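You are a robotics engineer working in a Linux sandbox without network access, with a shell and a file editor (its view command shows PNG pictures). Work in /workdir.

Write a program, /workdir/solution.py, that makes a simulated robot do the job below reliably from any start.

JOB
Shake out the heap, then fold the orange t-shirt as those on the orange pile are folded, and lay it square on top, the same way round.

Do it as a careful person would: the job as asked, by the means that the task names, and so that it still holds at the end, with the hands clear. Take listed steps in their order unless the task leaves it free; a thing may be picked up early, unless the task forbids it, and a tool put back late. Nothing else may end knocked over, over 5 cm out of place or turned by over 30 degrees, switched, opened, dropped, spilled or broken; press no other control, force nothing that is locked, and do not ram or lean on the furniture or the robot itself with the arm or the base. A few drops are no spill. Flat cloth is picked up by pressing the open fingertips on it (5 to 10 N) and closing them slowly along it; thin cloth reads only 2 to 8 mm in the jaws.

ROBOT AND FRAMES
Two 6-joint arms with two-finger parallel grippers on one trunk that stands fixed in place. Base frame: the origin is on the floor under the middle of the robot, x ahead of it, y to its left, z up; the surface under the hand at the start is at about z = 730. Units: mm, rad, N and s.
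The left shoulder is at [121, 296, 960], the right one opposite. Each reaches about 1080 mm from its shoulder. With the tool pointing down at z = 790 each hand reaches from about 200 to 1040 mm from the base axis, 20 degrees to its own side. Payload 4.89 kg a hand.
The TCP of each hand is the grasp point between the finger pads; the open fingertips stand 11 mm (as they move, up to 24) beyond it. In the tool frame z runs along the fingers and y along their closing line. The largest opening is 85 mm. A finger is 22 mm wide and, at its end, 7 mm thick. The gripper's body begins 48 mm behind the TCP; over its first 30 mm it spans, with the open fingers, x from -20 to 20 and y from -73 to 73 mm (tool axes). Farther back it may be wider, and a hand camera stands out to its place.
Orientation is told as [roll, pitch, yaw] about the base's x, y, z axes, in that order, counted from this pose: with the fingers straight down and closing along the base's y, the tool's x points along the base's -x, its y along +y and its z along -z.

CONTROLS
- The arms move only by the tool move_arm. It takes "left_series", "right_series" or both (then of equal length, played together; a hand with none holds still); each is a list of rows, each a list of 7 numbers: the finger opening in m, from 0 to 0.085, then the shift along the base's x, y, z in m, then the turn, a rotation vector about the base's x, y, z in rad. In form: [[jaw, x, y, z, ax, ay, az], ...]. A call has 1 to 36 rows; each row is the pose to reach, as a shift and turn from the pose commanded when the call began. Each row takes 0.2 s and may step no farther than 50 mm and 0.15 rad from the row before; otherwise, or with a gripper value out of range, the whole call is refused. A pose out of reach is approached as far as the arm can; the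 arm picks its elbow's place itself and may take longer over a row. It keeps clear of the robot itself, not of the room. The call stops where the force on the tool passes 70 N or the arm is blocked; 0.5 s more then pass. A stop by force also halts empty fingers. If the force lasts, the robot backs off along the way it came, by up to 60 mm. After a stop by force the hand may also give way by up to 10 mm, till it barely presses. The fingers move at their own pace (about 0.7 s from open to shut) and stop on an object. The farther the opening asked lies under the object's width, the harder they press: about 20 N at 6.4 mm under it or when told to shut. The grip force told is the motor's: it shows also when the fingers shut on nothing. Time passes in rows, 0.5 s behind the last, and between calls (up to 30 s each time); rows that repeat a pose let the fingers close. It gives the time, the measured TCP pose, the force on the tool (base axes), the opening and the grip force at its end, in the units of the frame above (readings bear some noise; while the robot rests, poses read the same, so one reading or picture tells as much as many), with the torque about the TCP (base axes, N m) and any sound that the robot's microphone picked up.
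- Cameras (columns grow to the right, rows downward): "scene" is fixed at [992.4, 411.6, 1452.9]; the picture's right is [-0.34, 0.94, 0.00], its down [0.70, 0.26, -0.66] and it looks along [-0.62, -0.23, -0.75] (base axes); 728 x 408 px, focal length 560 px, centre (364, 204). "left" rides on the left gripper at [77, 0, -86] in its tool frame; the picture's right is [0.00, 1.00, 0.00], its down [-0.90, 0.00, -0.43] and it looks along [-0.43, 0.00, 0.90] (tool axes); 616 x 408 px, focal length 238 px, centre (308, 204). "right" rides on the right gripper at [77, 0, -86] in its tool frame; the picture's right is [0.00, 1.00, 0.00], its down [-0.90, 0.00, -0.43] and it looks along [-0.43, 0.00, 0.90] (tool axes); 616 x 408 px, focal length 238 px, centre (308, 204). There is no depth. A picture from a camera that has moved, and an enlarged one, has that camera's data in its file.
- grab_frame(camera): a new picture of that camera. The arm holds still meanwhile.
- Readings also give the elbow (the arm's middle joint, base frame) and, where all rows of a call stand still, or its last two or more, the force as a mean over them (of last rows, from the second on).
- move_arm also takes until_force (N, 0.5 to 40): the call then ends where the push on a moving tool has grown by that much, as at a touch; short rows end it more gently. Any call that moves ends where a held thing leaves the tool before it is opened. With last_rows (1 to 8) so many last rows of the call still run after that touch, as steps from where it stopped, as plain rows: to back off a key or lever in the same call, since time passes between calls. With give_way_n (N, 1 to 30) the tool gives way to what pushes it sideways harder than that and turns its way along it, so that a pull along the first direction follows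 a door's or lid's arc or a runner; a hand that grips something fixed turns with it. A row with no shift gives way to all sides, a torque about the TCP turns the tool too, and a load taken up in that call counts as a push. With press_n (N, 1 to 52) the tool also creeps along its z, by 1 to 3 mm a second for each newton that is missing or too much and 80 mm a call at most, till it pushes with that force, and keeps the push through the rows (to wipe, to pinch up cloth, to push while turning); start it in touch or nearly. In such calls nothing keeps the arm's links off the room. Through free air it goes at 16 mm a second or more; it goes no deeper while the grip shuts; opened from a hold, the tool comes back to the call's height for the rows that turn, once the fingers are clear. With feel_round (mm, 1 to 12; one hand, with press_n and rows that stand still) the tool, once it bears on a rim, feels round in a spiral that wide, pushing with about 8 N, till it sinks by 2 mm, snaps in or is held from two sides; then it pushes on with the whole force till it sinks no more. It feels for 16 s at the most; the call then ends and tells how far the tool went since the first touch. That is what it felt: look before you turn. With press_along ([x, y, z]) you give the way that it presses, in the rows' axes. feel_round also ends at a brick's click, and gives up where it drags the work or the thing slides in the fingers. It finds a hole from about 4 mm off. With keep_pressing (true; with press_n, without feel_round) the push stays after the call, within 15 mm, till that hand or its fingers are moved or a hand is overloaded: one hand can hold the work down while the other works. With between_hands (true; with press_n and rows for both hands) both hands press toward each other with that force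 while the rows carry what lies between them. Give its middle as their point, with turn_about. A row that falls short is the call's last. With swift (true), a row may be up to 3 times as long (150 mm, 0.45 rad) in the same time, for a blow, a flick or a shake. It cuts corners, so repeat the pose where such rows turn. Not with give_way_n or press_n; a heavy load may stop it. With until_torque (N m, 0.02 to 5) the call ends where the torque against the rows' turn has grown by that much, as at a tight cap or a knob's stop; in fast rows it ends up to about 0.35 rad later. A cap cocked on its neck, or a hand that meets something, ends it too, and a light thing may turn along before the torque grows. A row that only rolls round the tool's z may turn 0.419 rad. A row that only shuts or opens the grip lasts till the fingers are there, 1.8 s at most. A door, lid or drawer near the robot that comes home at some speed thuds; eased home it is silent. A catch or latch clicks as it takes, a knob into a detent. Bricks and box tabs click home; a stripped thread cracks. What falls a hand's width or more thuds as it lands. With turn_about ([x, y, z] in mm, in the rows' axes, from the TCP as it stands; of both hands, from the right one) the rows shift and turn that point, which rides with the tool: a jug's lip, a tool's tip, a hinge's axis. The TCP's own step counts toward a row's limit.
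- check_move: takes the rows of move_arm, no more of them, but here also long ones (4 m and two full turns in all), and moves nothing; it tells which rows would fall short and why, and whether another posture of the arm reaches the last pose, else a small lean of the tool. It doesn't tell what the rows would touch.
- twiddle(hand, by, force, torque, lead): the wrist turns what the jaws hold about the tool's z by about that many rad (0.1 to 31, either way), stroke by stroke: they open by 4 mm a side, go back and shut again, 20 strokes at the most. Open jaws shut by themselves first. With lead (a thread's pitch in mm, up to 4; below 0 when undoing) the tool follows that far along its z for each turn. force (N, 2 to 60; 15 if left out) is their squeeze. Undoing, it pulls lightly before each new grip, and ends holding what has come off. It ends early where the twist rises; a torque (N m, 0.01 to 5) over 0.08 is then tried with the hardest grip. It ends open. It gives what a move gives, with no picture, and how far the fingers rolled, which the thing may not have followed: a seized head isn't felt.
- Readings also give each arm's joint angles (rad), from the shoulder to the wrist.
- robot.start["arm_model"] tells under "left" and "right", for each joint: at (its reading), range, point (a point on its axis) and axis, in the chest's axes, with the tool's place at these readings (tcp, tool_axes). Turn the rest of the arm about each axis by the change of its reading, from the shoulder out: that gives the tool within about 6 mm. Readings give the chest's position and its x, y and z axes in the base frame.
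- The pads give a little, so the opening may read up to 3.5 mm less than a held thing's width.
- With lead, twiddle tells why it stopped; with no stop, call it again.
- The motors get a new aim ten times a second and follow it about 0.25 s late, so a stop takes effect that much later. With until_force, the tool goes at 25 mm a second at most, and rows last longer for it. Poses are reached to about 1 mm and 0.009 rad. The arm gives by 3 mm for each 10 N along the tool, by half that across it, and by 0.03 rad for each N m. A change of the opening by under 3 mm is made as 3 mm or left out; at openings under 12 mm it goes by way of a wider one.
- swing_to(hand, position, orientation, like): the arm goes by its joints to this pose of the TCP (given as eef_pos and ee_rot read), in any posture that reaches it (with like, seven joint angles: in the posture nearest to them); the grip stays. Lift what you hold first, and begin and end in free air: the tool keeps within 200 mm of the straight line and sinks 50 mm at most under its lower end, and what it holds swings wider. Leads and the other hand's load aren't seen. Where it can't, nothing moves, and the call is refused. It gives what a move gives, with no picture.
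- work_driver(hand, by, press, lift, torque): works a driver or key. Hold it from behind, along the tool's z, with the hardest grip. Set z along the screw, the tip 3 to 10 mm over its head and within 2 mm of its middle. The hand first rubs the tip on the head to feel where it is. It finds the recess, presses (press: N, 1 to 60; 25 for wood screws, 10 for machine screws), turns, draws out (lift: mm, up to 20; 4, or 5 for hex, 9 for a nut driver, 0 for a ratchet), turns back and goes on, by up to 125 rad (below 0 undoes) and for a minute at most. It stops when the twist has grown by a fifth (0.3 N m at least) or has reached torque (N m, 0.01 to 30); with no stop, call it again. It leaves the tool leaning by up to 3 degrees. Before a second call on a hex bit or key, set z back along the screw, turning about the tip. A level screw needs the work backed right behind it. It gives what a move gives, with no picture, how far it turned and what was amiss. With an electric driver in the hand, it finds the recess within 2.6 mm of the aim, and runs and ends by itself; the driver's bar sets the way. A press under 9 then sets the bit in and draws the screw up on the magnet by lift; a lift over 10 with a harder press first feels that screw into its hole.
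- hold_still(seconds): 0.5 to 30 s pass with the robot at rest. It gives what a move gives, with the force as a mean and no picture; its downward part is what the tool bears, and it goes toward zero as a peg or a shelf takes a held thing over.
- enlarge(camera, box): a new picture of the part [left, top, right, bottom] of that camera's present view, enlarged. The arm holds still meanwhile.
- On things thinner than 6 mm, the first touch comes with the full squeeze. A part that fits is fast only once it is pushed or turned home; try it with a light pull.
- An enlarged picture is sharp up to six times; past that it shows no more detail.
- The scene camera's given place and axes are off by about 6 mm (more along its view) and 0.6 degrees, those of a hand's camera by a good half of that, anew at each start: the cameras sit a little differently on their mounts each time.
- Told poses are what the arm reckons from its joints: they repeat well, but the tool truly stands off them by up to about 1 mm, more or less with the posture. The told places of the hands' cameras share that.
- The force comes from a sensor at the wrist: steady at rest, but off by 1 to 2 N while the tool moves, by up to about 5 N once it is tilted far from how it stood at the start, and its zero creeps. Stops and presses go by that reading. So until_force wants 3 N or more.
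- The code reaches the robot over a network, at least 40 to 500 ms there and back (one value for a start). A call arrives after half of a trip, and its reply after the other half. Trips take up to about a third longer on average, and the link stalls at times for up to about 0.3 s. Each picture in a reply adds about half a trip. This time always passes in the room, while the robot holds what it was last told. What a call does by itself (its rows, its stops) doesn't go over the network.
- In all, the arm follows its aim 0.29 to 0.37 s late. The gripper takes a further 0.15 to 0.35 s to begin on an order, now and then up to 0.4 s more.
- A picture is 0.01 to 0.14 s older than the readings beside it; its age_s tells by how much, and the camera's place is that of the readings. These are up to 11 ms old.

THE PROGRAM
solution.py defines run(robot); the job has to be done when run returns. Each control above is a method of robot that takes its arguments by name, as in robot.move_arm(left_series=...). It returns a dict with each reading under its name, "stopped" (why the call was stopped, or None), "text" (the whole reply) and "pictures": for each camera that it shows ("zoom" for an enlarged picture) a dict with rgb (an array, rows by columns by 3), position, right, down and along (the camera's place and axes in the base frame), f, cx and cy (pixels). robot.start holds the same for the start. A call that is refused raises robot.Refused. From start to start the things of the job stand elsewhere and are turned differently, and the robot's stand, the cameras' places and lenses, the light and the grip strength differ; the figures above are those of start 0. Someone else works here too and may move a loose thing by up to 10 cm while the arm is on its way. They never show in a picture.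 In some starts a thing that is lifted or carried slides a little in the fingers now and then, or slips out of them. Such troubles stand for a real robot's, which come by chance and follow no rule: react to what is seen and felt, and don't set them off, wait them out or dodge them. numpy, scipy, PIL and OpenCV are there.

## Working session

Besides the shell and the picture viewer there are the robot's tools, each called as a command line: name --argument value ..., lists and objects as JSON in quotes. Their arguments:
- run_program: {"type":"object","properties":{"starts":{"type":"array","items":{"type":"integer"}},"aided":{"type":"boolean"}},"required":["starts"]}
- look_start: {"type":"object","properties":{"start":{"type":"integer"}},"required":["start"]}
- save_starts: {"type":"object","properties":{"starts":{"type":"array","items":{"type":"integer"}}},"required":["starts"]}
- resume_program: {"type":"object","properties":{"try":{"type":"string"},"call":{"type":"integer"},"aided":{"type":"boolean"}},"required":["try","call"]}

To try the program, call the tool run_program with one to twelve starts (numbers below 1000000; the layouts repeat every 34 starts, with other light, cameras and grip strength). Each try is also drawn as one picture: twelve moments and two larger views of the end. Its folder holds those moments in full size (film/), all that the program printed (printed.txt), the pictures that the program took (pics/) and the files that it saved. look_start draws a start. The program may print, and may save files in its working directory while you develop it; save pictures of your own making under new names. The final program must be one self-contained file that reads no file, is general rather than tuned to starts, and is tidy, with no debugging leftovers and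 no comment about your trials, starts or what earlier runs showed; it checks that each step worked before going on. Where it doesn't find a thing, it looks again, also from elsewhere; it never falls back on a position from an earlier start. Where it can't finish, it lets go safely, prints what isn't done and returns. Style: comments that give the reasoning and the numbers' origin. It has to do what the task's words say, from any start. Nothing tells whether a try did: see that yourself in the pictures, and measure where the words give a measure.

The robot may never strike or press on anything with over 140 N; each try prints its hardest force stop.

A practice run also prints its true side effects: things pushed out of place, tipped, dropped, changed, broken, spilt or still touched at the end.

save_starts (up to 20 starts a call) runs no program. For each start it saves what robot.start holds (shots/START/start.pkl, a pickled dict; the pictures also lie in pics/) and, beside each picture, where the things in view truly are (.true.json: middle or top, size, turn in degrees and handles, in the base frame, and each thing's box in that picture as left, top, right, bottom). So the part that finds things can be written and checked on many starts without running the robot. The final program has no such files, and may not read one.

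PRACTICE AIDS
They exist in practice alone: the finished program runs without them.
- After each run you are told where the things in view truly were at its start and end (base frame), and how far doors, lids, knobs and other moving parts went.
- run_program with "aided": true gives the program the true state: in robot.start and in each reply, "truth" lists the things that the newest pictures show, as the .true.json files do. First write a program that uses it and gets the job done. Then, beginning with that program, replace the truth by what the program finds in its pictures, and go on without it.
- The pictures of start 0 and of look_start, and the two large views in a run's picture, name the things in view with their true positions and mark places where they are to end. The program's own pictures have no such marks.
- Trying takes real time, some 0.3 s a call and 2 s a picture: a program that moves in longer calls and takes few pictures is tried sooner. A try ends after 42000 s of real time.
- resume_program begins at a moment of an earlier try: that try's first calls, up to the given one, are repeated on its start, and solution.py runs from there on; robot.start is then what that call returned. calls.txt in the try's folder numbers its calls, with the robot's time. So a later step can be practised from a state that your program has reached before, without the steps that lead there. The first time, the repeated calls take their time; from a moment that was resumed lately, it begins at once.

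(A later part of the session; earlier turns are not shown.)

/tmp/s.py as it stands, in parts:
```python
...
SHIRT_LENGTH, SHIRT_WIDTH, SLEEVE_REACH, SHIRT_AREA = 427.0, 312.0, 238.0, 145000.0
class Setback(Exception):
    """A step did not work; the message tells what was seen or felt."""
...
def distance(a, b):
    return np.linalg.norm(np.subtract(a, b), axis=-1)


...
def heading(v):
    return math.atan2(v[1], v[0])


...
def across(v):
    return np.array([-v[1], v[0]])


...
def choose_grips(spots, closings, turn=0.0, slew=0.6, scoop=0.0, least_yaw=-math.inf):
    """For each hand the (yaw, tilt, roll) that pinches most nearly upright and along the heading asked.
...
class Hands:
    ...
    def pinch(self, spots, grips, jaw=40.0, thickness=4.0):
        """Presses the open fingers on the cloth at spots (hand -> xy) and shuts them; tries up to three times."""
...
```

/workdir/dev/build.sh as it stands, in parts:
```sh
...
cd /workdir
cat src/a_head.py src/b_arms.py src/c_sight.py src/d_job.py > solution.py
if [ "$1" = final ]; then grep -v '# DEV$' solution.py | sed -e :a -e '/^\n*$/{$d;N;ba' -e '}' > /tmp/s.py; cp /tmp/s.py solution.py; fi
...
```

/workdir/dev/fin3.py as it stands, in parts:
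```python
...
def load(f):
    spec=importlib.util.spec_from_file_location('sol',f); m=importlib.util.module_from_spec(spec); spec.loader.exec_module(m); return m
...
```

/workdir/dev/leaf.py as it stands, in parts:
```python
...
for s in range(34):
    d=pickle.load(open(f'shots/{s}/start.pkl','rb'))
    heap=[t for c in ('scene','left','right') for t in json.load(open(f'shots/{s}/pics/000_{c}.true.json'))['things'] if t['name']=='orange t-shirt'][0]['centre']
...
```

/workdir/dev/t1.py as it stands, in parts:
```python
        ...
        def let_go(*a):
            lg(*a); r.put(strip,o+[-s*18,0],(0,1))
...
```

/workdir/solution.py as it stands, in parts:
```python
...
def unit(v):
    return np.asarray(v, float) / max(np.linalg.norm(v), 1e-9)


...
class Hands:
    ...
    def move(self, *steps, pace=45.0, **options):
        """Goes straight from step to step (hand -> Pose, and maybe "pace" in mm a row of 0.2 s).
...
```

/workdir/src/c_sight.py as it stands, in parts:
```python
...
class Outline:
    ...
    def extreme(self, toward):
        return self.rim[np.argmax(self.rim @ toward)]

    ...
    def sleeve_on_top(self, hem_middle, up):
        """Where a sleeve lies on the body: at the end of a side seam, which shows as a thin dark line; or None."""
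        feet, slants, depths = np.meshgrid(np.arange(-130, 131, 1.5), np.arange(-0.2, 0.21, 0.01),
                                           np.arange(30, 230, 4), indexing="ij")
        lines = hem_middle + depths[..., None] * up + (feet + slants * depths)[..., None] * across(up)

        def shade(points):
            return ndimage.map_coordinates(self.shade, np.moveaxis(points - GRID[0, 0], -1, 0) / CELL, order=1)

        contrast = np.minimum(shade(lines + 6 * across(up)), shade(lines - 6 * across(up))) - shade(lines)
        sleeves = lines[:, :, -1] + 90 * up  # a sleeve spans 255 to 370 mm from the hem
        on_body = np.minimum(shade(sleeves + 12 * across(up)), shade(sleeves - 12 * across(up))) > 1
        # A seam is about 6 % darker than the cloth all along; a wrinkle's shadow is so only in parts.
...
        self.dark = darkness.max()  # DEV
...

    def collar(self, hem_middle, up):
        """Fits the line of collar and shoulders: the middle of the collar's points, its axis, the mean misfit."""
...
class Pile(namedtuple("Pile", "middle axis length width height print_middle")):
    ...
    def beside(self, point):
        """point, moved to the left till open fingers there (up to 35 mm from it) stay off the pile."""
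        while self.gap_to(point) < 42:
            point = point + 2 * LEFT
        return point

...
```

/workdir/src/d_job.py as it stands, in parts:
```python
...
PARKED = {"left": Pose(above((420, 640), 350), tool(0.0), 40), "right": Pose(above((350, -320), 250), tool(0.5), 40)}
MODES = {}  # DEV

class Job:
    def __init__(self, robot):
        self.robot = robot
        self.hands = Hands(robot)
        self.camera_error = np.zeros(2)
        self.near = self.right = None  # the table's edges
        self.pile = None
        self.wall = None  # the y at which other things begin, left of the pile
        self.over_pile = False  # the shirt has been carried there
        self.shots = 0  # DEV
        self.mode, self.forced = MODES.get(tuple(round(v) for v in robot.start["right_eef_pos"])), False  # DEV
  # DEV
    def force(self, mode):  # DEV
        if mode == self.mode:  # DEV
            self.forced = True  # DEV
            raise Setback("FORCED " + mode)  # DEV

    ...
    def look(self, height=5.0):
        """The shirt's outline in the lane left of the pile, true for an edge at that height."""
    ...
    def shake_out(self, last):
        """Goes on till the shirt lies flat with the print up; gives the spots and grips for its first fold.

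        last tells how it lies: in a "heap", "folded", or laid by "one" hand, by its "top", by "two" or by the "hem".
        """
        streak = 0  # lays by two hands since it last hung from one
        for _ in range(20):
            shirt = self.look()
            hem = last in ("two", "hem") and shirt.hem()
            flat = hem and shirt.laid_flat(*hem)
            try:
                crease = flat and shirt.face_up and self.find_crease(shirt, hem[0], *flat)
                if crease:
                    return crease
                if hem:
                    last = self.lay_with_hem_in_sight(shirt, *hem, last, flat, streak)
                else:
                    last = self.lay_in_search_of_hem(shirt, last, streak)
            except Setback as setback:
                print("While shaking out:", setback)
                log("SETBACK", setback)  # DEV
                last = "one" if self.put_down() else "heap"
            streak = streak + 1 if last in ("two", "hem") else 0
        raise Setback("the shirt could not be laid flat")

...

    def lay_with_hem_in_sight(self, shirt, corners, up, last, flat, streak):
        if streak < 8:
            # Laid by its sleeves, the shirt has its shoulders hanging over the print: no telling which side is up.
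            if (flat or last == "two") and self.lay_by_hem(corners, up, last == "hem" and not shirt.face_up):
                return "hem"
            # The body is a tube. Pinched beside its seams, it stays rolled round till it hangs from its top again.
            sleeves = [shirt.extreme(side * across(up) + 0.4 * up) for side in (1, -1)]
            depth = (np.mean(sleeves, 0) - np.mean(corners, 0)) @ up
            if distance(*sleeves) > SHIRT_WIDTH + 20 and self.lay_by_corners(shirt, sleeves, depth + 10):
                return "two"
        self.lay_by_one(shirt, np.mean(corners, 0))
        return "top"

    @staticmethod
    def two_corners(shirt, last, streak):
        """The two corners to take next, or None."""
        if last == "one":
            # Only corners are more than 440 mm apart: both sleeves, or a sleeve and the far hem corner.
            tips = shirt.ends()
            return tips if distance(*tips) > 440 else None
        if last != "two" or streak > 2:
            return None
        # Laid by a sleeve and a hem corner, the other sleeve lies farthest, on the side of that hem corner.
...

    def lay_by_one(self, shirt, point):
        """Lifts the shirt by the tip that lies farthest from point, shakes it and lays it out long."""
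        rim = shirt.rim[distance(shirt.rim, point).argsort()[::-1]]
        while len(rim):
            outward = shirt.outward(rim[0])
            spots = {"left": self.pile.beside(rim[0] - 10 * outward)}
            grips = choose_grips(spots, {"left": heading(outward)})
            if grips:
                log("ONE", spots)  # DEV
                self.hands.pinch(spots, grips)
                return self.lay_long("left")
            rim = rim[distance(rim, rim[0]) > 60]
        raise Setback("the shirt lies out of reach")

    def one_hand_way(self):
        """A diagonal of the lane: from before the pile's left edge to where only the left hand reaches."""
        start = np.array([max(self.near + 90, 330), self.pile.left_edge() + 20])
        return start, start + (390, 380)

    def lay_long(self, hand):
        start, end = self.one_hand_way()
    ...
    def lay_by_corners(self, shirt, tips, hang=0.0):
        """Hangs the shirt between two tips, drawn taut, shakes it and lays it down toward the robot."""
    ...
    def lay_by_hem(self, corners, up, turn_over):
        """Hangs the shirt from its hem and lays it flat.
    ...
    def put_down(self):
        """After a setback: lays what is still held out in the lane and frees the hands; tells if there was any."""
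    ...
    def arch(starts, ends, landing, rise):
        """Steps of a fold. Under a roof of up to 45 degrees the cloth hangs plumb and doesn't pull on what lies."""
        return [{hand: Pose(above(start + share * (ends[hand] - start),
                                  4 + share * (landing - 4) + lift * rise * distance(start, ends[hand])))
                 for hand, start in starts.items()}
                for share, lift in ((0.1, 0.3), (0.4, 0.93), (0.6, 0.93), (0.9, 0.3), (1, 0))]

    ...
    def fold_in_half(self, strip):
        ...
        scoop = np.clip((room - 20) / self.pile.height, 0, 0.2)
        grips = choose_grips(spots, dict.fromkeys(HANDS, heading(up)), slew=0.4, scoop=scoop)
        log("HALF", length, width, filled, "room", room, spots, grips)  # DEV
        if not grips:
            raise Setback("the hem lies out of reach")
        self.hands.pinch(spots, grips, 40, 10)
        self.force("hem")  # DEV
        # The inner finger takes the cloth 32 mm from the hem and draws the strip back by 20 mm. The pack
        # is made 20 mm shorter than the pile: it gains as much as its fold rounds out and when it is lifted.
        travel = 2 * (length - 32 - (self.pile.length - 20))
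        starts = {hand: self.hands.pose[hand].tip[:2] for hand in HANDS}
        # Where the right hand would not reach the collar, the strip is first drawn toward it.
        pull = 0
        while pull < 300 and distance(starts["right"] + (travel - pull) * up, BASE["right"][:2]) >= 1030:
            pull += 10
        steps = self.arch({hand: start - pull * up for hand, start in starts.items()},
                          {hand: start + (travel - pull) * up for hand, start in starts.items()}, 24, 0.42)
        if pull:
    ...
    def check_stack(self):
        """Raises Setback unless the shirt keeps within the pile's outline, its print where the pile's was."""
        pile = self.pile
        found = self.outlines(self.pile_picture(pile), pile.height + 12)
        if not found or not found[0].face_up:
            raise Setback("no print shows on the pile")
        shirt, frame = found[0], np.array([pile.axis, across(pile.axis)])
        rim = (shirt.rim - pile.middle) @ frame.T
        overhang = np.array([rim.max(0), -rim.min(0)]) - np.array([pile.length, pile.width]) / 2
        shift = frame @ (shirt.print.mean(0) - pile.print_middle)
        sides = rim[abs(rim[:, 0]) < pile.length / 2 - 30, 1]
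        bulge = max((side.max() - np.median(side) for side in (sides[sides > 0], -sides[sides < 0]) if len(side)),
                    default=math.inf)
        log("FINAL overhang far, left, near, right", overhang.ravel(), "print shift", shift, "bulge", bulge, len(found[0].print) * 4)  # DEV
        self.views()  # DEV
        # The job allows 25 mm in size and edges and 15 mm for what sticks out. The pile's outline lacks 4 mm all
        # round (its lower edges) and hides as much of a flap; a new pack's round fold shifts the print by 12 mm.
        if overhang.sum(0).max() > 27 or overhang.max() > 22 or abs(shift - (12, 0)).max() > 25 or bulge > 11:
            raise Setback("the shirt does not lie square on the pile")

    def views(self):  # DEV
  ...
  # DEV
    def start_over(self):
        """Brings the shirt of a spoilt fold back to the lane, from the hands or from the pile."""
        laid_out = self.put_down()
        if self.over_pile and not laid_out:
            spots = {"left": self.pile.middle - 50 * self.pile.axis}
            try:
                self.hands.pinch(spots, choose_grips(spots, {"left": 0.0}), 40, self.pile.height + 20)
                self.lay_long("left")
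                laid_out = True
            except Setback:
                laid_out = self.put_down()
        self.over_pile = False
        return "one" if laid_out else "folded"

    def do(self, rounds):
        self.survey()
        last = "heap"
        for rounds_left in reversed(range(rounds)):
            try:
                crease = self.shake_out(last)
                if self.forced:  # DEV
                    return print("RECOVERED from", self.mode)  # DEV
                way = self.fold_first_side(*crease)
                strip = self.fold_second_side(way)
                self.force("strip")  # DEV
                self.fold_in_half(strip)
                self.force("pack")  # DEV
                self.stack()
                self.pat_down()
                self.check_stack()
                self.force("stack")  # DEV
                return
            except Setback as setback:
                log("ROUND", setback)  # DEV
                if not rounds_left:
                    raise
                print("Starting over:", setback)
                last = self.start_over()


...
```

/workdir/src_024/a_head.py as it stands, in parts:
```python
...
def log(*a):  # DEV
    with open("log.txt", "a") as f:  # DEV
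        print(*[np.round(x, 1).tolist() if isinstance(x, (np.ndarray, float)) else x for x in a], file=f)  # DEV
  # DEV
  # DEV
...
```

View /workdir/view/a.png

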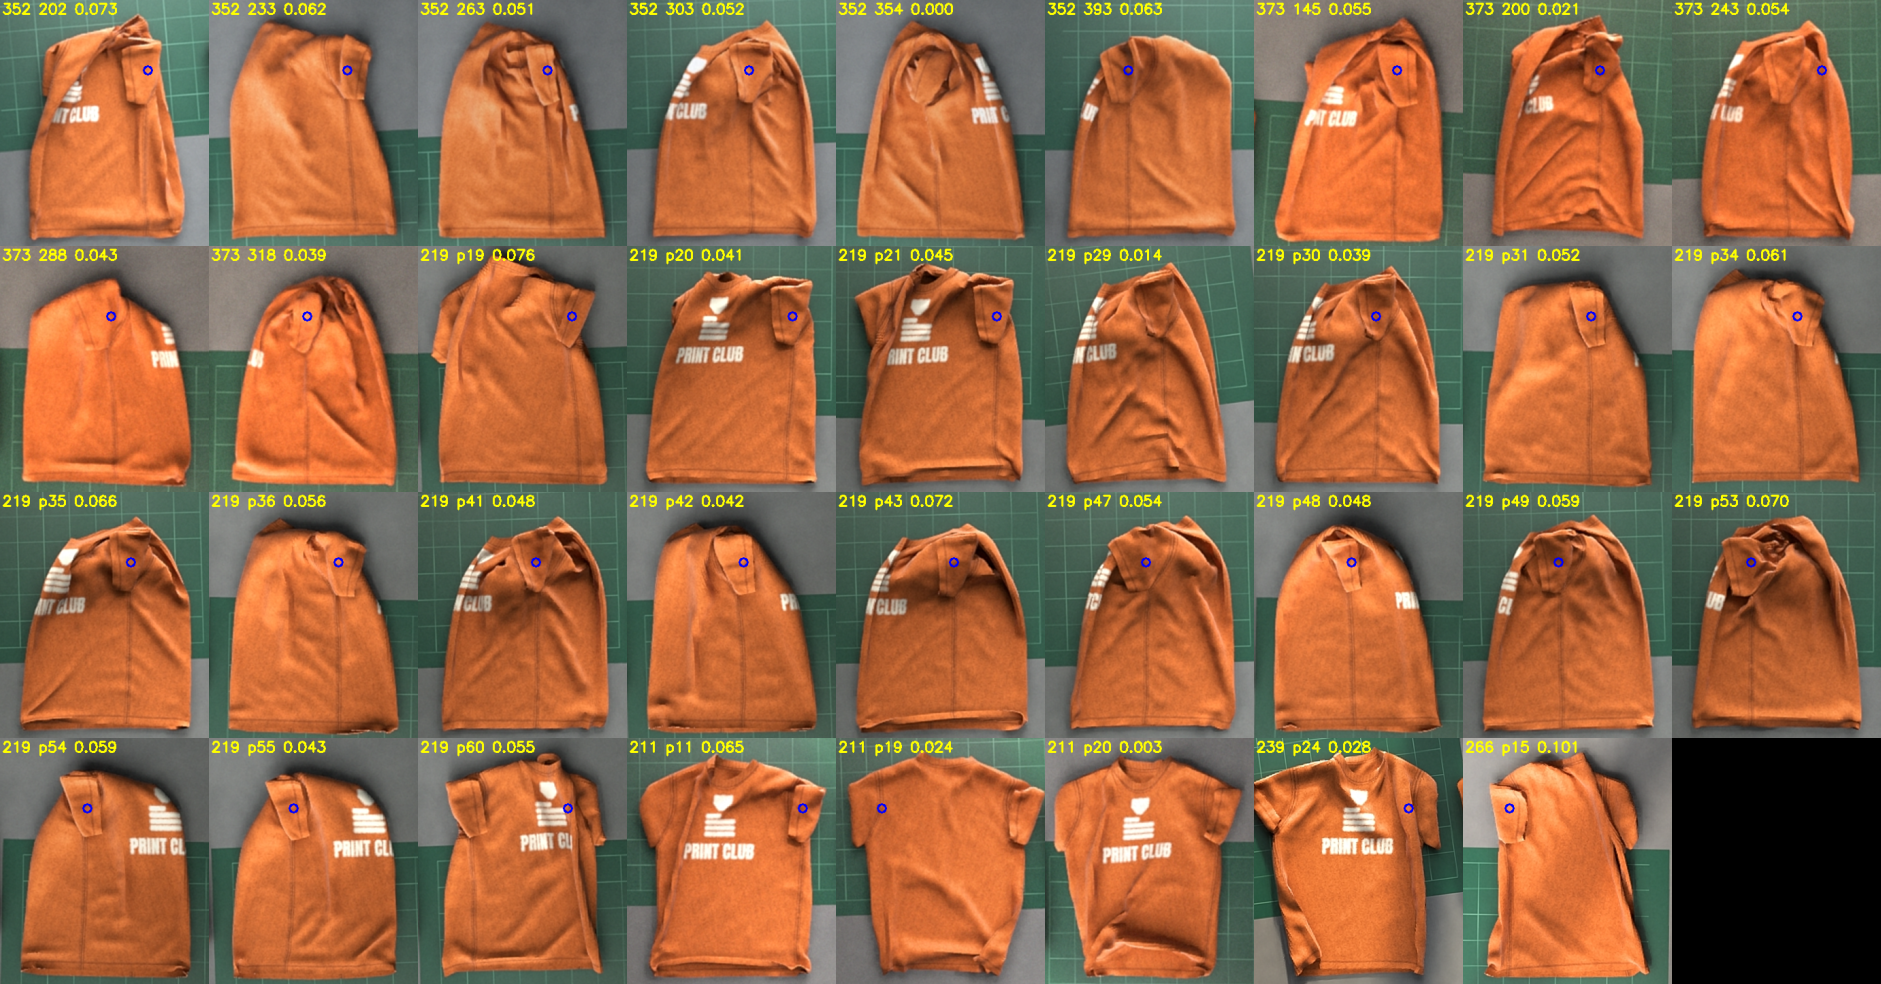

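```bash
cd /workdir; python3 - <<'E'
import re
p='src/c_sight.py'; s=open(p).read()
s=s.replace("""        # A seam is about 6 % darker than the cloth all along; a wrinkle's shadow is so only in parts.
        darkness = np.percentile(contrast, 38, axis=-1) * on_body
        self.dark = darkness.max()  # DEV
        return sleeves.reshape(-1, 2)[darkness.argmax()] if darkness.max() > 0.018 else None
""","""        # A seam is 4 to 7 % darker than the cloth beside it nearly all along; a wrinkle's shadow is so only in parts.
        darkness = np.percentile(contrast, 38, axis=-1) * on_body
        self.dark = darkness.max()  # DEV
        return sleeves.reshape(-1, 2)[darkness.argmax()] if darkness.max() > 0.02 else None
""")
open(p,'w').write(s)

p='src/d_job.py'; s=open(p).read()
old=s[s.index("    def lay_with_hem_in_sight"):s.index("    @staticmethod\n    def two_corners")]
new='''    def lay_with_hem_in_sight(self, shirt, corners, up, last, flat, streak):
        hem_middle = np.mean(corners, 0)
        if streak < 8:
            # Laid by its sleeves, the shirt has its shoulders hanging over the print: no telling which side is up.
            if (flat or last == "two") and self.lay_by_hem(corners, up, bool(flat) and not shirt.face_up):
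                return "hem"
            # The body is a tube. Pinched beside its seams, it stays rolled round till it hangs from a sleeve again.
            sleeves = [shirt.extreme(side * across(up) + 0.4 * up) for side in (1, -1)]
            depth = (np.mean(sleeves, 0) - hem_middle) @ up
            if distance(*sleeves) > SHIRT_WIDTH + 20 and self.lay_by_corners(shirt, sleeves, depth + 10):
                return "two"
            sleeve = shirt.sleeve_on_top(hem_middle, up)
            log("SLEEVE", sleeve, 1000 * shirt.dark)  # DEV
            if sleeve is not None and self.lay_by_spot(sleeve, across(up), 10):
                return "one"
        self.lay_by_one(shirt, hem_middle)
        return "top"

'''
s=s.replace(old,new)
old=s[s.index("    def lay_by_one(self"):s.index("    def one_hand_way")]
new='''    def lay_by_one(self, shirt, point):
        """Lays the shirt out long by the tip that lies farthest from point."""
        rim = shirt.rim[distance(shirt.rim, point).argsort()[::-1]]
        while len(rim):
            outward = shirt.outward(rim[0])
            if self.lay_by_spot(self.pile.beside(rim[0] - 10 * outward), outward):
                return
            rim = rim[distance(rim, rim[0]) > 60]
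        raise Setback("the shirt lies out of reach")

    def lay_by_spot(self, spot, closing, thickness=4.0):
        """Lifts the shirt there with the left hand, shakes it and lays it out long; False if out of reach."""
        grips = choose_grips({"left": spot}, {"left": heading(closing)})
        if grips:
            log("ONE", spot)  # DEV
            self.hands.pinch({"left": spot}, grips, 40, thickness)
            self.lay_long("left")
        return bool(grips)

'''
s=s.replace(old,new)
old=s[s.index("    def start_over(self"):s.index("    def do(self")]
new='''    def start_over(self):
        """Brings the shirt of a spoilt fold back to the lane, from the hands or from the pile; tells how it lies."""
        pile, over_pile, self.over_pile = self.pile, self.over_pile, False
        if self.put_down():
            return "one"
        # A shoulder holds front and back together, so it comes first. Lifted by its chest, the body may roll round.
        for along, side in ((75, 50), (-30, 0)) if over_pile else ():
            spot = pile.middle + along * pile.axis + side * across(pile.axis)
            try:
                if self.lay_by_spot(spot, pile.axis, pile.height + 20):
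                    return "top"
            except Setback:
                if self.put_down():
                    return "one"
        return "folded"

'''
s=s.replace(old,new)
s=s.replace("""        # is made 20 mm shorter than the pile: it gains as much as its fold rounds out and when it is lifted.
        travel = 2 * (length - 32 - (self.pile.length - 20))""","""        # is made 16 mm shorter than the pile: it gains as much as its fold rounds out and when it is lifted.
        travel = 2 * (length - 32 - (self.pile.length - 16))""")
s=s.replace("""        # The job allows 25 mm in size and edges and 15 mm for what sticks out. The pile's outline lacks 4 mm all
        # round (its lower edges) and hides as much of a flap; a new pack's round fold shifts the print by 12 mm.
        if overhang.sum(0).max() > 27 or overhang.max() > 22 or abs(shift - (12, 0)).max() > 25 or bulge > 11:
""","""        # The job allows 25 mm in size and edges and 15 mm for what sticks out. The pile's outline lacks 4 mm all
        # round (its lower edges) and hides as much of a flap. An edge that falls short shows only by the print,
        # which a new pack's round fold shifts by 16 mm toward the collar.
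        if overhang.sum(0).max() > 27 or overhang.max() > 22 or any(abs(shift - (16, 0)) > (18, 22)) or bulge > 12:
""")
open(p,'w').write(s)
E
python3 dev/fin3.py all runs/024_start* | cut -c1-150; cat shots/0/pics/*scene.true.json 2>/dev/null | head -60; ls shots | head -50
```

```text
024_start341 188 pile 222x184 overhang far,left,near,right [-0.5, -3.0, -3.3, 9.0] shift [20.6, -7.6] bulge 9.0
024_start344 103 pile 221x181 overhang far,left,near,right [1.6, -3.2, 3.8, 6.4] shift [9.9, -0.7] bulge 5.6
024_start346 103 pile 224x181 overhang far,left,near,right [4.5, 0.9, 5.8, 5.4] shift [9.9, 4.9] bulge 5.9
024_start348 103 pile 219x180 overhang far,left,near,right [-3.2, -3.0, 3.9, -3.5] shift [8.2, 2.7] bulge 2.5
024_start351 103 pile 223x182 overhang far,left,near,right [10.4, -1.3, -4.2, 6.2] shift [16.9, 1.8] bulge 8.1
024_start352 104 pile 221x181 overhang far,left,near,right [-2.1, 1.1, 4.4, 6.7] shift [10.1, 9.4] bulge 11.2
024_start357 104 pile 223x184 overhang far,left,near,right [-3.6, 4.5, 5.1, -3.4] shift [5.5, 8.7] bulge 7.3
024_start359 104 pile 221x180 overhang far,left,near,right [7.6, 13.0, 8.0, -3.4] shift [22.7, 6.8] bulge 17.8
024_start359 187 pile 221x180 overhang far,left,near,right [-3.6, 8.0, 16.4, -3.4] shift [13.8, -0.7] bulge 12.3
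024_start359 265 pile 221x180 overhang far,left,near,right [6.6, 4.0, 5.8, -3.6] shift [14.3, 14.5] bulge 5.8
024_start361 102 pile 220x181 overhang far,left,near,right [-3.0, 0.4, 3.6, -1.9] shift [10.9, 9.4] bulge 3.9
024_start365 111 pile 220x181 overhang far,left,near,right [-2.9, -3.4, 20.3, -2.9] shift [-8.2, -5.8] bulge 2.4
024_start368 102 pile 226x183 overhang far,left,near,right [18.1, -2.9, -4.5, 5.4] shift [25.5, 0.7] bulge 5.6
024_start373 104 pile 223x182 overhang far,left,near,right [12.2, 18.9, -2.2, 23.6] shift [23.8, -1.6] bulge 13.4
024_start373 402 pile 223x182 overhang far,left,near,right [-3.1, 8.1, 0.3, 2.1] shift [9.1, 11.6] bulge 6.9
{"time_s": 0.0, "things": [{"name": "orange t-shirt", "centre": [652.0, 344.0, 763.0], "corners": [[556.0, 382.0, 732.0], [631.0, 250.0, 739.0], [750.0, 308.0, 747.0], [643.0, 471.0, 747.0]], "top_z": 844.0, "own_corners": [[647.0, 300.0, 731.0], [641.0, 355.0, 732.0], [646.0, 460.0, 731.0], [715.0, 317.0, 733.0]], "lies_open": 0.18, "neck": [649.0, 377.0, 782.0], "box": [330, 300, 492, 408]}, {"name": "folded orange t-shirt", "centre": [588.0, -11.0, 761.0], "size": [189.0, 229.0, 21.0], "yaw": -98.0, "tilt": 0, "foot_top_z": [751.0, 772.0], "box": [107, 185, 273, 317]}, {"name": "folded orange t-shirt", "centre": [598.0, -15.0, 740.0], "size": [189.0, 229.0, 21.0], "yaw": -100.0, "tilt": 0, "foot_top_z": [728.0, 752.0], "box": [112, 228, 277, 329]}, {"name": "round brush", "centre": [409.0, 679.0, 781.0], "size": [16.0, 16.0, 92.0], "yaw": -91.0, "tilt": 0, "foot_top_z": [735.0, 827.0], "box": [659, 259, 690, 294]}, {"name": "rod oil bottle", "centre": [409.0, 729.0, 786.0], "size": [27.0, 27.0, 102.0], "yaw": -91.0, "tilt": 0, "foot_top_z": [735.0, 837.0], "box": [691, 268, 728, 308]}, {"name": "sheet cleaner bottle",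 "centre": [410.0, 783.0, 789.0], "size": [33.0, 33.0, 108.0], "yaw": -91.0, "tilt": 0, "foot_top_z": [735.0, 843.0]}, {"name": "caddy", "centre": [410.0, 757.0, 746.0], "size": [200.0, 52.0, 32.0], "yaw": -91.0, "tilt": 0, "foot_top_z": [730.0, 762.0], "box": [641, 271, 728, 335]}]}0
1
10
11
12
13
14
15
16
17
18
19
2
20
21
22
23
239
24
242
244
249
25
250
255
257
258
26
260
263
266
27
271
28
29
3
30
31
32
33
4
5
6
7
8
9
```

View /workdir/view/a.png

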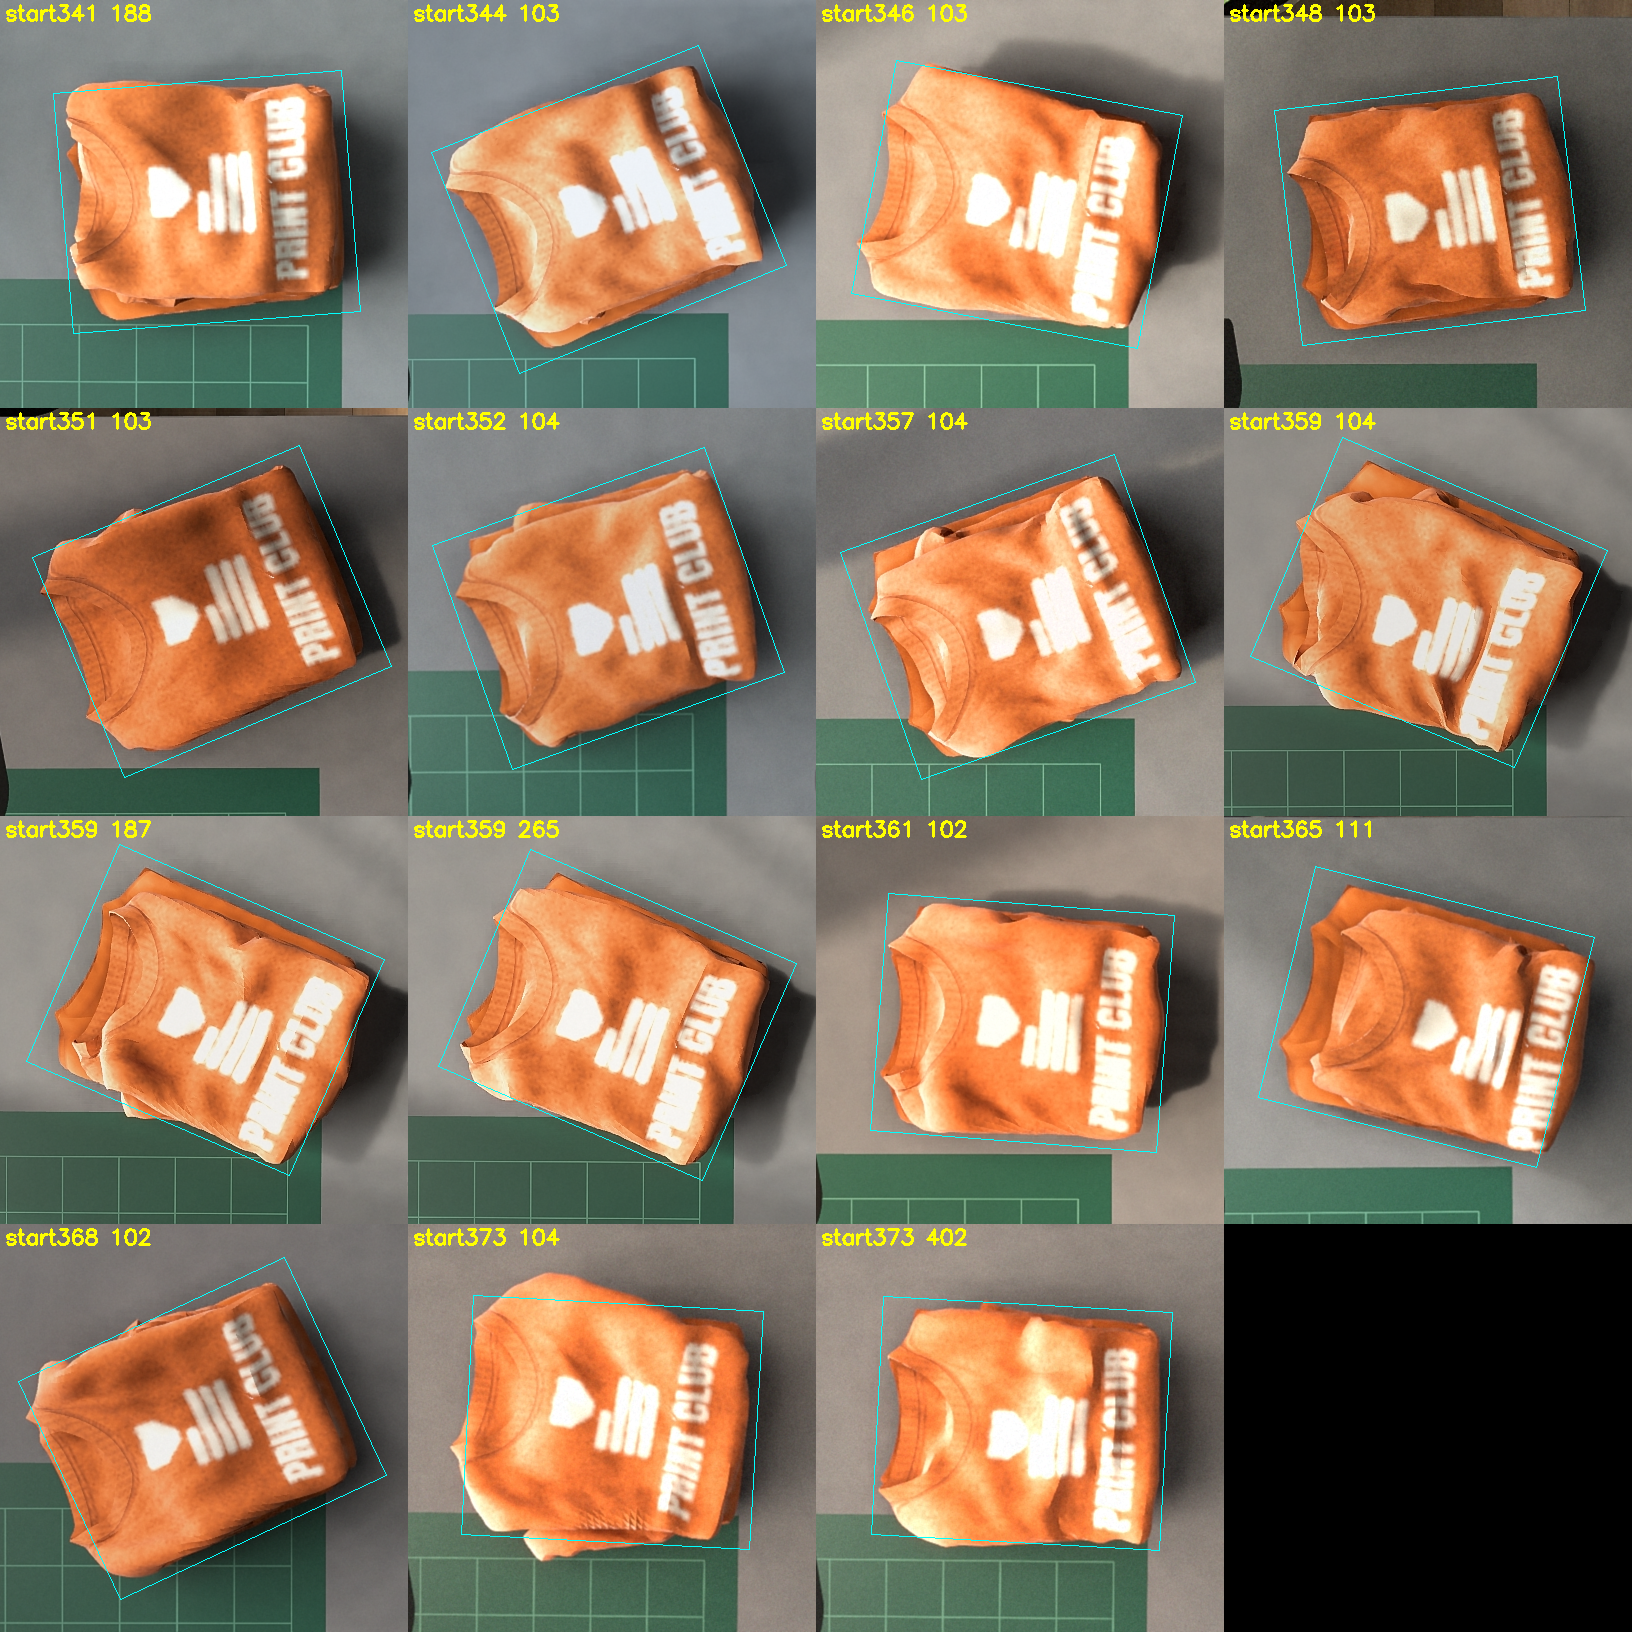

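```bash
cd /workdir; ls runs | sed 's/_start.*//' | uniq -c | tr '\n' ' '; echo; for f in runs/02[012]_start*/log.txt; do grep -A3 -E "^ROUND" $f | grep -E "ROUND" | sed "s|^|$f |" ; done | head -30; grep -h -A6 "FORCED stack" runs/02*/log.txt | cut -c1-170 | head -60; head -5 runs/024_start352/calls.txt | cut -c1-300
```

```text
      1 003      12 004       6 005       6 006       1 007       4 008       6 009       1 010       1 011       1 012       1 013      12 014      12 015       6 016       6 017       6 018       6 019      12 020      12 022       1 023      12 024       1 syn 
runs/020_start207/log.txt ROUND the shirt does not lie square on the pile
runs/020_start209/log.txt ROUND the shirt does not lie square on the pile
runs/020_start209/log.txt ROUND an arm fell short of its aim
runs/020_start211/log.txt ROUND the first fold is not straight
runs/020_start211/log.txt ROUND the shirt could not be laid flat
runs/020_start219/log.txt ROUND the shirt does not lie square on the pile
runs/020_start219/log.txt ROUND the second side stays unfolded
runs/020_start219/log.txt ROUND the shirt could not be laid flat
runs/020_start219/log.txt ROUND the shirt could not be laid flat
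runs/020_start219/log.txt ROUND the shirt could not be laid flat
runs/022_start239/log.txt ROUND the shirt does not lie square on the pile
runs/022_start239/log.txt ROUND an arm fell short of its aim
runs/022_start239/log.txt ROUND an arm fell short of its aim
runs/022_start239/log.txt ROUND an arm fell short of its aim
runs/022_start242/log.txt ROUND FORCED hem
runs/022_start244/log.txt ROUND FORCED stack
runs/022_start249/log.txt ROUND FORCED strip
runs/022_start250/log.txt ROUND FORCED hem
runs/022_start255/log.txt ROUND FORCED stack
runs/022_start257/log.txt ROUND FORCED pack
runs/022_start258/log.txt ROUND FORCED hem
runs/022_start260/log.txt ROUND FORCED strip
runs/022_start263/log.txt ROUND FORCED stack
runs/022_start266/log.txt ROUND an arm fell short of its aim
runs/022_start266/log.txt ROUND an arm fell short of its aim
runs/022_start266/log.txt ROUND FORCED strip
runs/022_start271/log.txt ROUND FORCED pack
ROUND FORCED stack
  call 82 t=209.3 dt=2.7 real 5  l [655.0, 123.0, 967.0] o=40.3 r [350.0, -320.0, 977.0] o=39.9
  call 83 t=211.0 dt=1.7 real 14  l [586.0, -42.0, 798.0] o=40.3
  call 84 t=217.6 dt=6.6 real 336  l [587.0, -42.0, 781.0] o=4.4 [0.1, -0.2, 7.2]
  call 85 t=224.7 dt=7.1 real 373  l [748.0, 458.0, 742.0] o=4.0
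  call 86 t=226.8 dt=2.1 real 106  l [749.0, 458.0, 796.0] o=30.0
  call 87 t=229.4 dt=2.6 real 9  l [599.0, 465.0, 1235.0] o=85.3 r [350.0, -320.0, 977.0] o=39.9
--
ROUND FORCED stack
  call 82 t=201.4 dt=2.3 real 7  l [608.0, 235.0, 967.0] o=40.4 r [350.0, -320.0, 976.0] o=40.4
  call 83 t=202.9 dt=1.5 real 21  l [542.0, 42.0, 797.0] o=40.4
  call 84 t=209.5 dt=6.6 real 392  l [543.0, 43.0, 781.0] o=6.8 [0.9, 0.6, 7.4]
  call 85 t=216.1 dt=6.6 real 306  l [719.0, 586.0, 743.0] o=6.4
  call 86 t=219.0 dt=2.9 real 184  l [719.0, 587.0, 797.0] o=30.4
  call 87 t=221.6 dt=2.6 real 10  l [545.0, 594.0, 1236.0] o=85.2 r [350.0, -320.0, 976.0] o=40.4
--
ROUND FORCED stack
  call 92 t=234.5 dt=2.4 real 7  l [679.0, 89.0, 968.0] o=40.5 r [350.0, -319.0, 976.0] o=40.0
  call 93 t=236.0 dt=1.5 real 25  l [611.0, -72.0, 796.0] o=40.5
  call 94 t=242.5 dt=6.5 real 481  l [612.0, -72.0, 779.0] o=3.6 [-0.1, 0.3, 7.4]
  call 95 t=249.5 dt=7.0 real 232  l [797.0, 432.0, 742.0] o=3.2
  call 96 t=251.6 dt=2.1 real 47  l [797.0, 432.0, 797.0] o=30.4
  call 97 t=254.1 dt=2.5 real 7  l [647.0, 440.0, 1236.0] o=85.3 r [350.0, -319.0, 976.0] o=40.0
1 2.8 s move_arm
2 3.0 s enlarge
3 7.0 s move_arm
4 7.2 s enlarge
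5 9.0 s move_arm
```

```bash
cd /workdir; python3 - <<'E'
import glob,re,collections
res=collections.defaultdict(list)
for f in glob.glob('runs/02[0-2]_start*/log.txt'):
    L=open(f).read().split('\n'); tag=None
    for i,l in enumerate(L):
        m=re.match(r'(ONE|TWO|HEM|CREASE|SIDE|HALF|pack spots)',l)
        if m: tag=m.group(1); n=0
        elif tag and l.startswith('  call'):
            n+=1
            if n==2:
                res[tag]+= [float(x) for x in re.findall(r'o=([\d.]+)',l)]; tag=None
for k,v in res.items(): print(k,sorted(collections.Counter(round(x*2)/2 for x in v).items()))
E
```

```text
ONE [(1.5, 1), (2.0, 8), (2.5, 21), (3.0, 24), (3.5, 7), (4.0, 2), (4.5, 1), (40.5, 1), (41.0, 1)]
TWO [(0.0, 7), (1.5, 4), (2.0, 22), (2.5, 80), (3.0, 74), (3.5, 40), (4.0, 12), (4.5, 1)]
HEM [(0.0, 2), (2.0, 24), (2.5, 47), (3.0, 54), (3.5, 18), (4.0, 9), (4.5, 2), (5.0, 2)]
CREASE [(3.0, 11), (3.5, 14), (4.0, 26), (4.5, 8), (5.0, 2), (7.0, 1)]
SIDE [(1.5, 3), (2.0, 9), (2.5, 27), (3.0, 15), (3.5, 2), (4.0, 1)]
HALF [(0.0, 1), (1.5, 8), (2.0, 10), (2.5, 15), (3.0, 10), (3.5, 2)]
pack spots [(5.5, 2), (6.0, 5), (6.5, 10), (7.0, 6), (7.5, 7), (8.0, 4), (8.5, 2)]
```

save_starts --starts '[274,275,277,279,281,282,285,287,288,290,293,296]'

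```text
shots/274: start.pkl, pics/000_scene.true.json, pics/000_right.true.json, pics/000_left.true.json
shots/275: start.pkl, pics/000_scene.true.json, pics/000_right.true.json, pics/000_left.true.json
shots/277: start.pkl, pics/000_scene.true.json, pics/000_right.true.json, pics/000_left.true.json
shots/279: start.pkl, pics/000_scene.true.json, pics/000_right.true.json, pics/000_left.true.json
shots/281: start.pkl, pics/000_scene.true.json, pics/000_right.true.json, pics/000_left.true.json
shots/282: start.pkl, pics/000_scene.true.json, pics/000_right.true.json, pics/000_left.true.json
shots/285: start.pkl, pics/000_scene.true.json, pics/000_right.true.json, pics/000_left.true.json
shots/287: start.pkl, pics/000_scene.true.json, pics/000_right.true.json, pics/000_left.true.json
shots/288: start.pkl, pics/000_scene.true.json, pics/000_right.true.json, pics/000_left.true.json
shots/290: start.pkl, pics/000_scene.true.json, pics/000_right.true.json, pics/000_left.true.json
shots/293: start.pkl, pics/000_scene.true.json, pics/000_right.true.json, pics/000_left.true.json
shots/296: start.pkl, pics/000_scene.true.json, pics/000_right.true.json, pics/000_left.true.json
```

```bash
cd /workdir; ls runs | sed 's/.*_start//' | sort -n | uniq | tr '\n' ' '
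```

```text
0 syn 1 2 3 5 6 7 8 9 10 11 12 13 17 23 25 28 32 33 37 38 40 45 46 47 51 52 53 59 62 66 67 100 101 102 103 104 105 113 121 130 139 140 147 148 153 155 164 169 171 174 176 181 182 183 195 202 204 206 207 209 211 212 213 214 218 219 220 237 239 242 244 249 250 255 257 258 260 263 266 271 341 344 346 348 351 352 357 359 361 365 368 373 
```

```bash
cd /workdir; python3 - <<'E'
import pickle
roll=[275,277,279,281,282,285,287]; stack=[274,288,290,293,296]
M={}
for s in roll+stack:
    st=pickle.load(open(f'shots/{s}/start.pkl','rb')); k=tuple(round(v) for v in st['right_eef_pos']); assert k not in M; M[k]='roll' if s in roll else 'stack'
p='src/d_job.py'; s=open(p).read()
s=s.replace("MODES = {}  # DEV","MODES = %r  # DEV"%M)
s=s.replace("""    def lay_by_spot(self, spot, closing, thickness=4.0):""","""    def lay_by_spot(self, spot, closing, jaw=40.0, thickness=4.0):""")
s=s.replace("""self.hands.pinch({"left": spot}, grips, 40, thickness)""","""self.hands.pinch({"left": spot}, grips, jaw, thickness)""")
s=s.replace("""            if sleeve is not None and self.lay_by_spot(sleeve, across(up), 10):
""","""            if sleeve is not None and self.lay_by_spot(sleeve, across(up), 26, 10):  # narrow: only the upper layers
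""")
s=s.replace("self.lay_by_spot(spot, pile.axis, pile.height + 20)","self.lay_by_spot(spot, pile.axis, 40, pile.height + 20)")
s=s.replace("""            try:
                crease = flat and""","""            if self.forced and self.hands.calls > 140:  # DEV
                return "CAPPED"  # DEV
            try:
                if hem and self.mode == "roll" and not self.forced:  # DEV
                    last = self.force_roll(*hem)  # DEV
                    continue  # DEV
                crease = flat and""")
s=s.replace("""                    return print("RECOVERED from", self.mode)  # DEV""","""                    return print("RECOVERED from", self.mode, crease == "CAPPED" and "NOT")  # DEV""")
hook='''    def force_roll(self, corners, up):
        self.forced = True
        along = unit(corners[1] - corners[0])
        along = along * np.sign(along[1])
        spots = {"left": np.mean(corners, 0) - 50 * along + 24 * up}
        log("FORCED roll")
        self.hands.pinch(spots, choose_grips(spots, {"left": heading(along)}), 15)
        self.hands.move(*self.arch(spots, {"left": spots["left"] + 190 * along}, 12, 0.3), pace=35)
        self.hands.let_go(0.5 * along)
        shirt = self.look()
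        end = shirt.rim[shirt.rim @ up < (shirt.rim @ up).min() + 120]
        corners = [end[np.argmax(end @ (side * across(up) - up))] for side in (1, -1)]
        return "hem" if self.lay_by_hem(corners, up, False) else "heap"

'''
hook=''.join(l+'  # DEV\n' for l in hook.split('\n')[:-1])
s=s.replace("    def force(self, mode):  # DEV\n",hook+"    def force(self, mode):  # DEV\n")
open(p,'w').write(s)
E
bash dev/build.sh final; diff solution.py src_024/solution.py; awk 'length>120' solution.py; cat dev/t1.py | head -80
```

```text
1082 solution.py
404c404
<     """A patch of orange cloth: its points, its rim, the points of white print on it and its shading."""
---
>     """A patch of orange cloth: its points, its rim and the points of white print on it."""
411d410
<         self.shade = np.where(inner, np.log(rgb[1] + 10), 0)
463,478d461
<     def sleeve_on_top(self, hem_middle, up):
<         """Where a sleeve lies on the body: at the end of a side seam, which shows as a thin dark line; or None."""
<         feet, slants, depths = np.meshgrid(np.arange(-130, 131, 1.5), np.arange(-0.2, 0.21, 0.01),
<                                            np.arange(30, 230, 4), indexing="ij")
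<         lines = hem_middle + depths[..., None] * up + (feet + slants * depths)[..., None] * across(up)
< 
<         def shade(points):
<             return ndimage.map_coordinates(self.shade, np.moveaxis(points - GRID[0, 0], -1, 0) / CELL, order=1)
< 
<         contrast = np.minimum(shade(lines + 6 * across(up)), shade(lines - 6 * across(up))) - shade(lines)
<         sleeves = lines[:, :, -1] + 90 * up  # a sleeve spans 255 to 370 mm from the hem
<         on_body = np.minimum(shade(sleeves + 12 * across(up)), shade(sleeves - 12 * across(up))) > 1
<         # A seam is 4 to 7 % darker than the cloth beside it nearly all along; a wrinkle's shadow is so only in parts.
<         darkness = np.percentile(contrast, 38, axis=-1) * on_body
<         return sleeves.reshape(-1, 2)[darkness.argmax()] if darkness.max() > 0.02 else None
< 
693d675
<         hem_middle = np.mean(corners, 0)
696c678
<             if (flat or last == "two") and self.lay_by_hem(corners, up, bool(flat) and not shirt.face_up):
---
>             if (flat or last == "two") and self.lay_by_hem(corners, up, last == "hem" and not shirt.face_up):
698c680
<             # The body is a tube. Pinched beside its seams, it stays rolled round till it hangs from a sleeve again.
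---
>             # The body is a tube. Pinched beside its seams, it stays rolled round till it hangs from its top again.
700c682
<             depth = (np.mean(sleeves, 0) - hem_middle) @ up
---
>             depth = (np.mean(sleeves, 0) - np.mean(corners, 0)) @ up
703,706c685
<             sleeve = shirt.sleeve_on_top(hem_middle, up)
<             if sleeve is not None and self.lay_by_spot(sleeve, across(up), 26, 10):  # narrow: only the upper layers
<                 return "one"
<         self.lay_by_one(shirt, hem_middle)
---
>         self.lay_by_one(shirt, np.mean(corners, 0))
726c705
<         """Lays the shirt out long by the tip that lies farthest from point."""
---
>         """Lifts the shirt by the tip that lies farthest from point, shakes it and lays it out long."""
730,731c709,713
<             if self.lay_by_spot(self.pile.beside(rim[0] - 10 * outward), outward):
<                 return
---
>             spots = {"left": self.pile.beside(rim[0] - 10 * outward)}
>             grips = choose_grips(spots, {"left": heading(outward)})
>             if grips:
>                 self.hands.pinch(spots, grips)
>                 return self.lay_long("left")
735,742d716
<     def lay_by_spot(self, spot, closing, jaw=40.0, thickness=4.0):
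<         """Lifts the shirt there with the left hand, shakes it and lays it out long; False if out of reach."""
<         grips = choose_grips({"left": spot}, {"left": heading(closing)})
<         if grips:
<             self.hands.pinch({"left": spot}, grips, jaw, thickness)
<             self.lay_long("left")
<         return bool(grips)
< 
952,953c926,927
<         # is made 16 mm shorter than the pile: it gains as much as its fold rounds out and when it is lifted.
<         travel = 2 * (length - 32 - (self.pile.length - 16))
---
>         # is made 20 mm shorter than the pile: it gains as much as its fold rounds out and when it is lifted.
>         travel = 2 * (length - 32 - (self.pile.length - 20))
1033,1035c1007,1008
<         # round (its lower edges) and hides as much of a flap. An edge that falls short shows only by the print,
<         # which a new pack's round fold shifts by 16 mm toward the collar.
<         if overhang.sum(0).max() > 27 or overhang.max() > 22 or any(abs(shift - (16, 0)) > (18, 22)) or bulge > 12:
---
>         # round (its lower edges) and hides as much of a flap; a new pack's round fold shifts the print by 12 mm.
>         if overhang.sum(0).max() > 27 or overhang.max() > 22 or abs(shift - (12, 0)).max() > 25 or bulge > 11:
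1039,1045c1012,1015
<         """Brings the shirt of a spoilt fold back to the lane, from the hands or from the pile; tells how it lies."""
<         pile, over_pile, self.over_pile = self.pile, self.over_pile, False
<         if self.put_down():
<             return "one"
<         # A shoulder holds front and back together, so it comes first. Lifted by its chest, the body may roll round.
<         for along, side in ((75, 50), (-30, 0)) if over_pile else ():
<             spot = pile.middle + along * pile.axis + side * across(pile.axis)
---
>         """Brings the shirt of a spoilt fold back to the lane, from the hands or from the pile."""
>         laid_out = self.put_down()
>         if self.over_pile and not laid_out:
>             spots = {"left": self.pile.middle - 50 * self.pile.axis}
1047,1048c1017,1019
<                 if self.lay_by_spot(spot, pile.axis, 40, pile.height + 20):
<                     return "top"
---
>                 self.hands.pinch(spots, choose_grips(spots, {"left": 0.0}), 40, self.pile.height + 20)
>                 self.lay_long("left")
>                 laid_out = True
1050,1052c1021,1023
<                 if self.put_down():
<                     return "one"
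<         return "folded"
---
>                 laid_out = self.put_down()
>         self.over_pile = False
>         return "one" if laid_out else "folded"
import sys; sys.path.insert(0,'/workdir/dev')
import fake3 as F, os, time, numpy as np, traceback
m=F.load()
def trial(start,flip,face,verbose=False):
    os.makedirs('/tmp/fk%d'%os.getpid(),exist_ok=True); os.chdir('/tmp/fk%d'%os.getpid())
    if os.path.exists('log.txt'): os.remove('log.txt')
    r=F.Fake(start,m); job=m.Job(r); job.mode=None; out=[]
    def stage(tag,f,*a):
        r.tag=tag; r.maxlean=0; r.elbowgap=999; r.maxroll=0; t=time.process_time(); c=r.s['clock']; res=f(*a)
        out.append('%s l%.1f e%d r%.1f'%(tag,r.maxlean,min(r.elbowgap,99),r.maxroll)); return res
    try:
        stage('survey',job.survey)
        sh=stage('look',job.look)
        stage('one',job.lay_by_one,sh,sh.points.mean(0))
        p=r.released['left']; d=m.unit([-390,-380])
        r.put([(0,10),(300,70),(400,60),(490,5),(420,-40),(330,-70),(0,-10)],p,d)
        sh=job.look(); tips=job.two_corners(sh,'one',0)
        ok=stage('two',job.lay_by_corners,sh,tips)
        assert ok,'two'
        mid=(r.released['left']+r.released['right'])/2
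        # sleeves state: hem far
        r.put([(0,150),(253,156),(300,230),(335,235),(345,0),(335,-235),(300,-230),(253,-156),(0,-150)],mid+[335,0],(-1,0),face)
        sh=job.look(); corners,up=stage('hemfind',sh.hem)
        assert stage('hem',job.lay_by_hem,corners,up,not face),'hem'
        mid=(r.released['left']+r.released['right'])/2
        u=(-1,0) if mid[0]>600 else (1,0)
        r.put(F.TEE,mid,u,True)
        sh=job.look(); hem=sh.hem()
        if face:
            got=stage('top',job.lay_with_hem_in_sight,sh,*hem,'hem',None,1); assert got=='two',got
            r.put(F.TEE,mid,u,True)
        else:
            stage('onetop',job.lay_with_hem_in_sight,sh,*hem,'hem',None,9)
            r.put(F.TEE,mid,u,True)
        res=stage('flat',job.shake_out,'hem')
        way=stage('crease',job.fold_first_side,*res)
        L,R=r.released['left'],r.released['right']
        s=way[0]  # free side lies toward -way
        # face down, collar +y; local b = across(up) = -x
        poly=[(0,-82*s),(400,-82*s),(427,-48*s),(417,0),(427,48*s),(386,130*s),(325,238*s),(245,195*s),(253,156*s),(0,156*s)]
        o=R+[-s*82,-22]
        r.put(poly,o,(0,1))
        strip=[(0,-82*s),(400,-82*s),(427,-48*s),(417,0),(427,48*s),(400,83*s),(0,83*s)]
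        lg=job.hands.let_go
        def let_go(*a):
            lg(*a); r.put(strip,o+[-s*18,0],(0,1))
        job.hands.let_go=let_go
        sh=stage('side',job.fold_second_side,way)
        job.hands.let_go=lg
        stage('half',job.fold_in_half,sh)
        mid=(r.released['left']+r.released['right'])/2
        r.put([(0,83),(195,84),(213,48),(213,-48),(195,-84),(0,-83)],mid-[0,190],(0,1),False,14)
        stage('stack',job.stack)
        rel=r.released
        stage('pat',job.pat_down)
        out.append('rel %s'%np.round((rel['left']+rel['right'])/2-job.pile.middle))
    except Exception as e:
        out.append('FAIL '+r.tag+' '+repr(e)); 
        if not isinstance(e,(m.Setback,)): traceback.print_exc()
    print(start,'face',face,'| '.join(out),'T',round(r.s['clock']))
    if verbose: os.system('grep -v "  call" log.txt | sed "s/np.float64//g" | cut -c1-260')
if __name__=='__main__':
    for s in map(int,sys.argv[2:]):
        for face in (True,False): trial(s,0,face,sys.argv[1]=='v')
```

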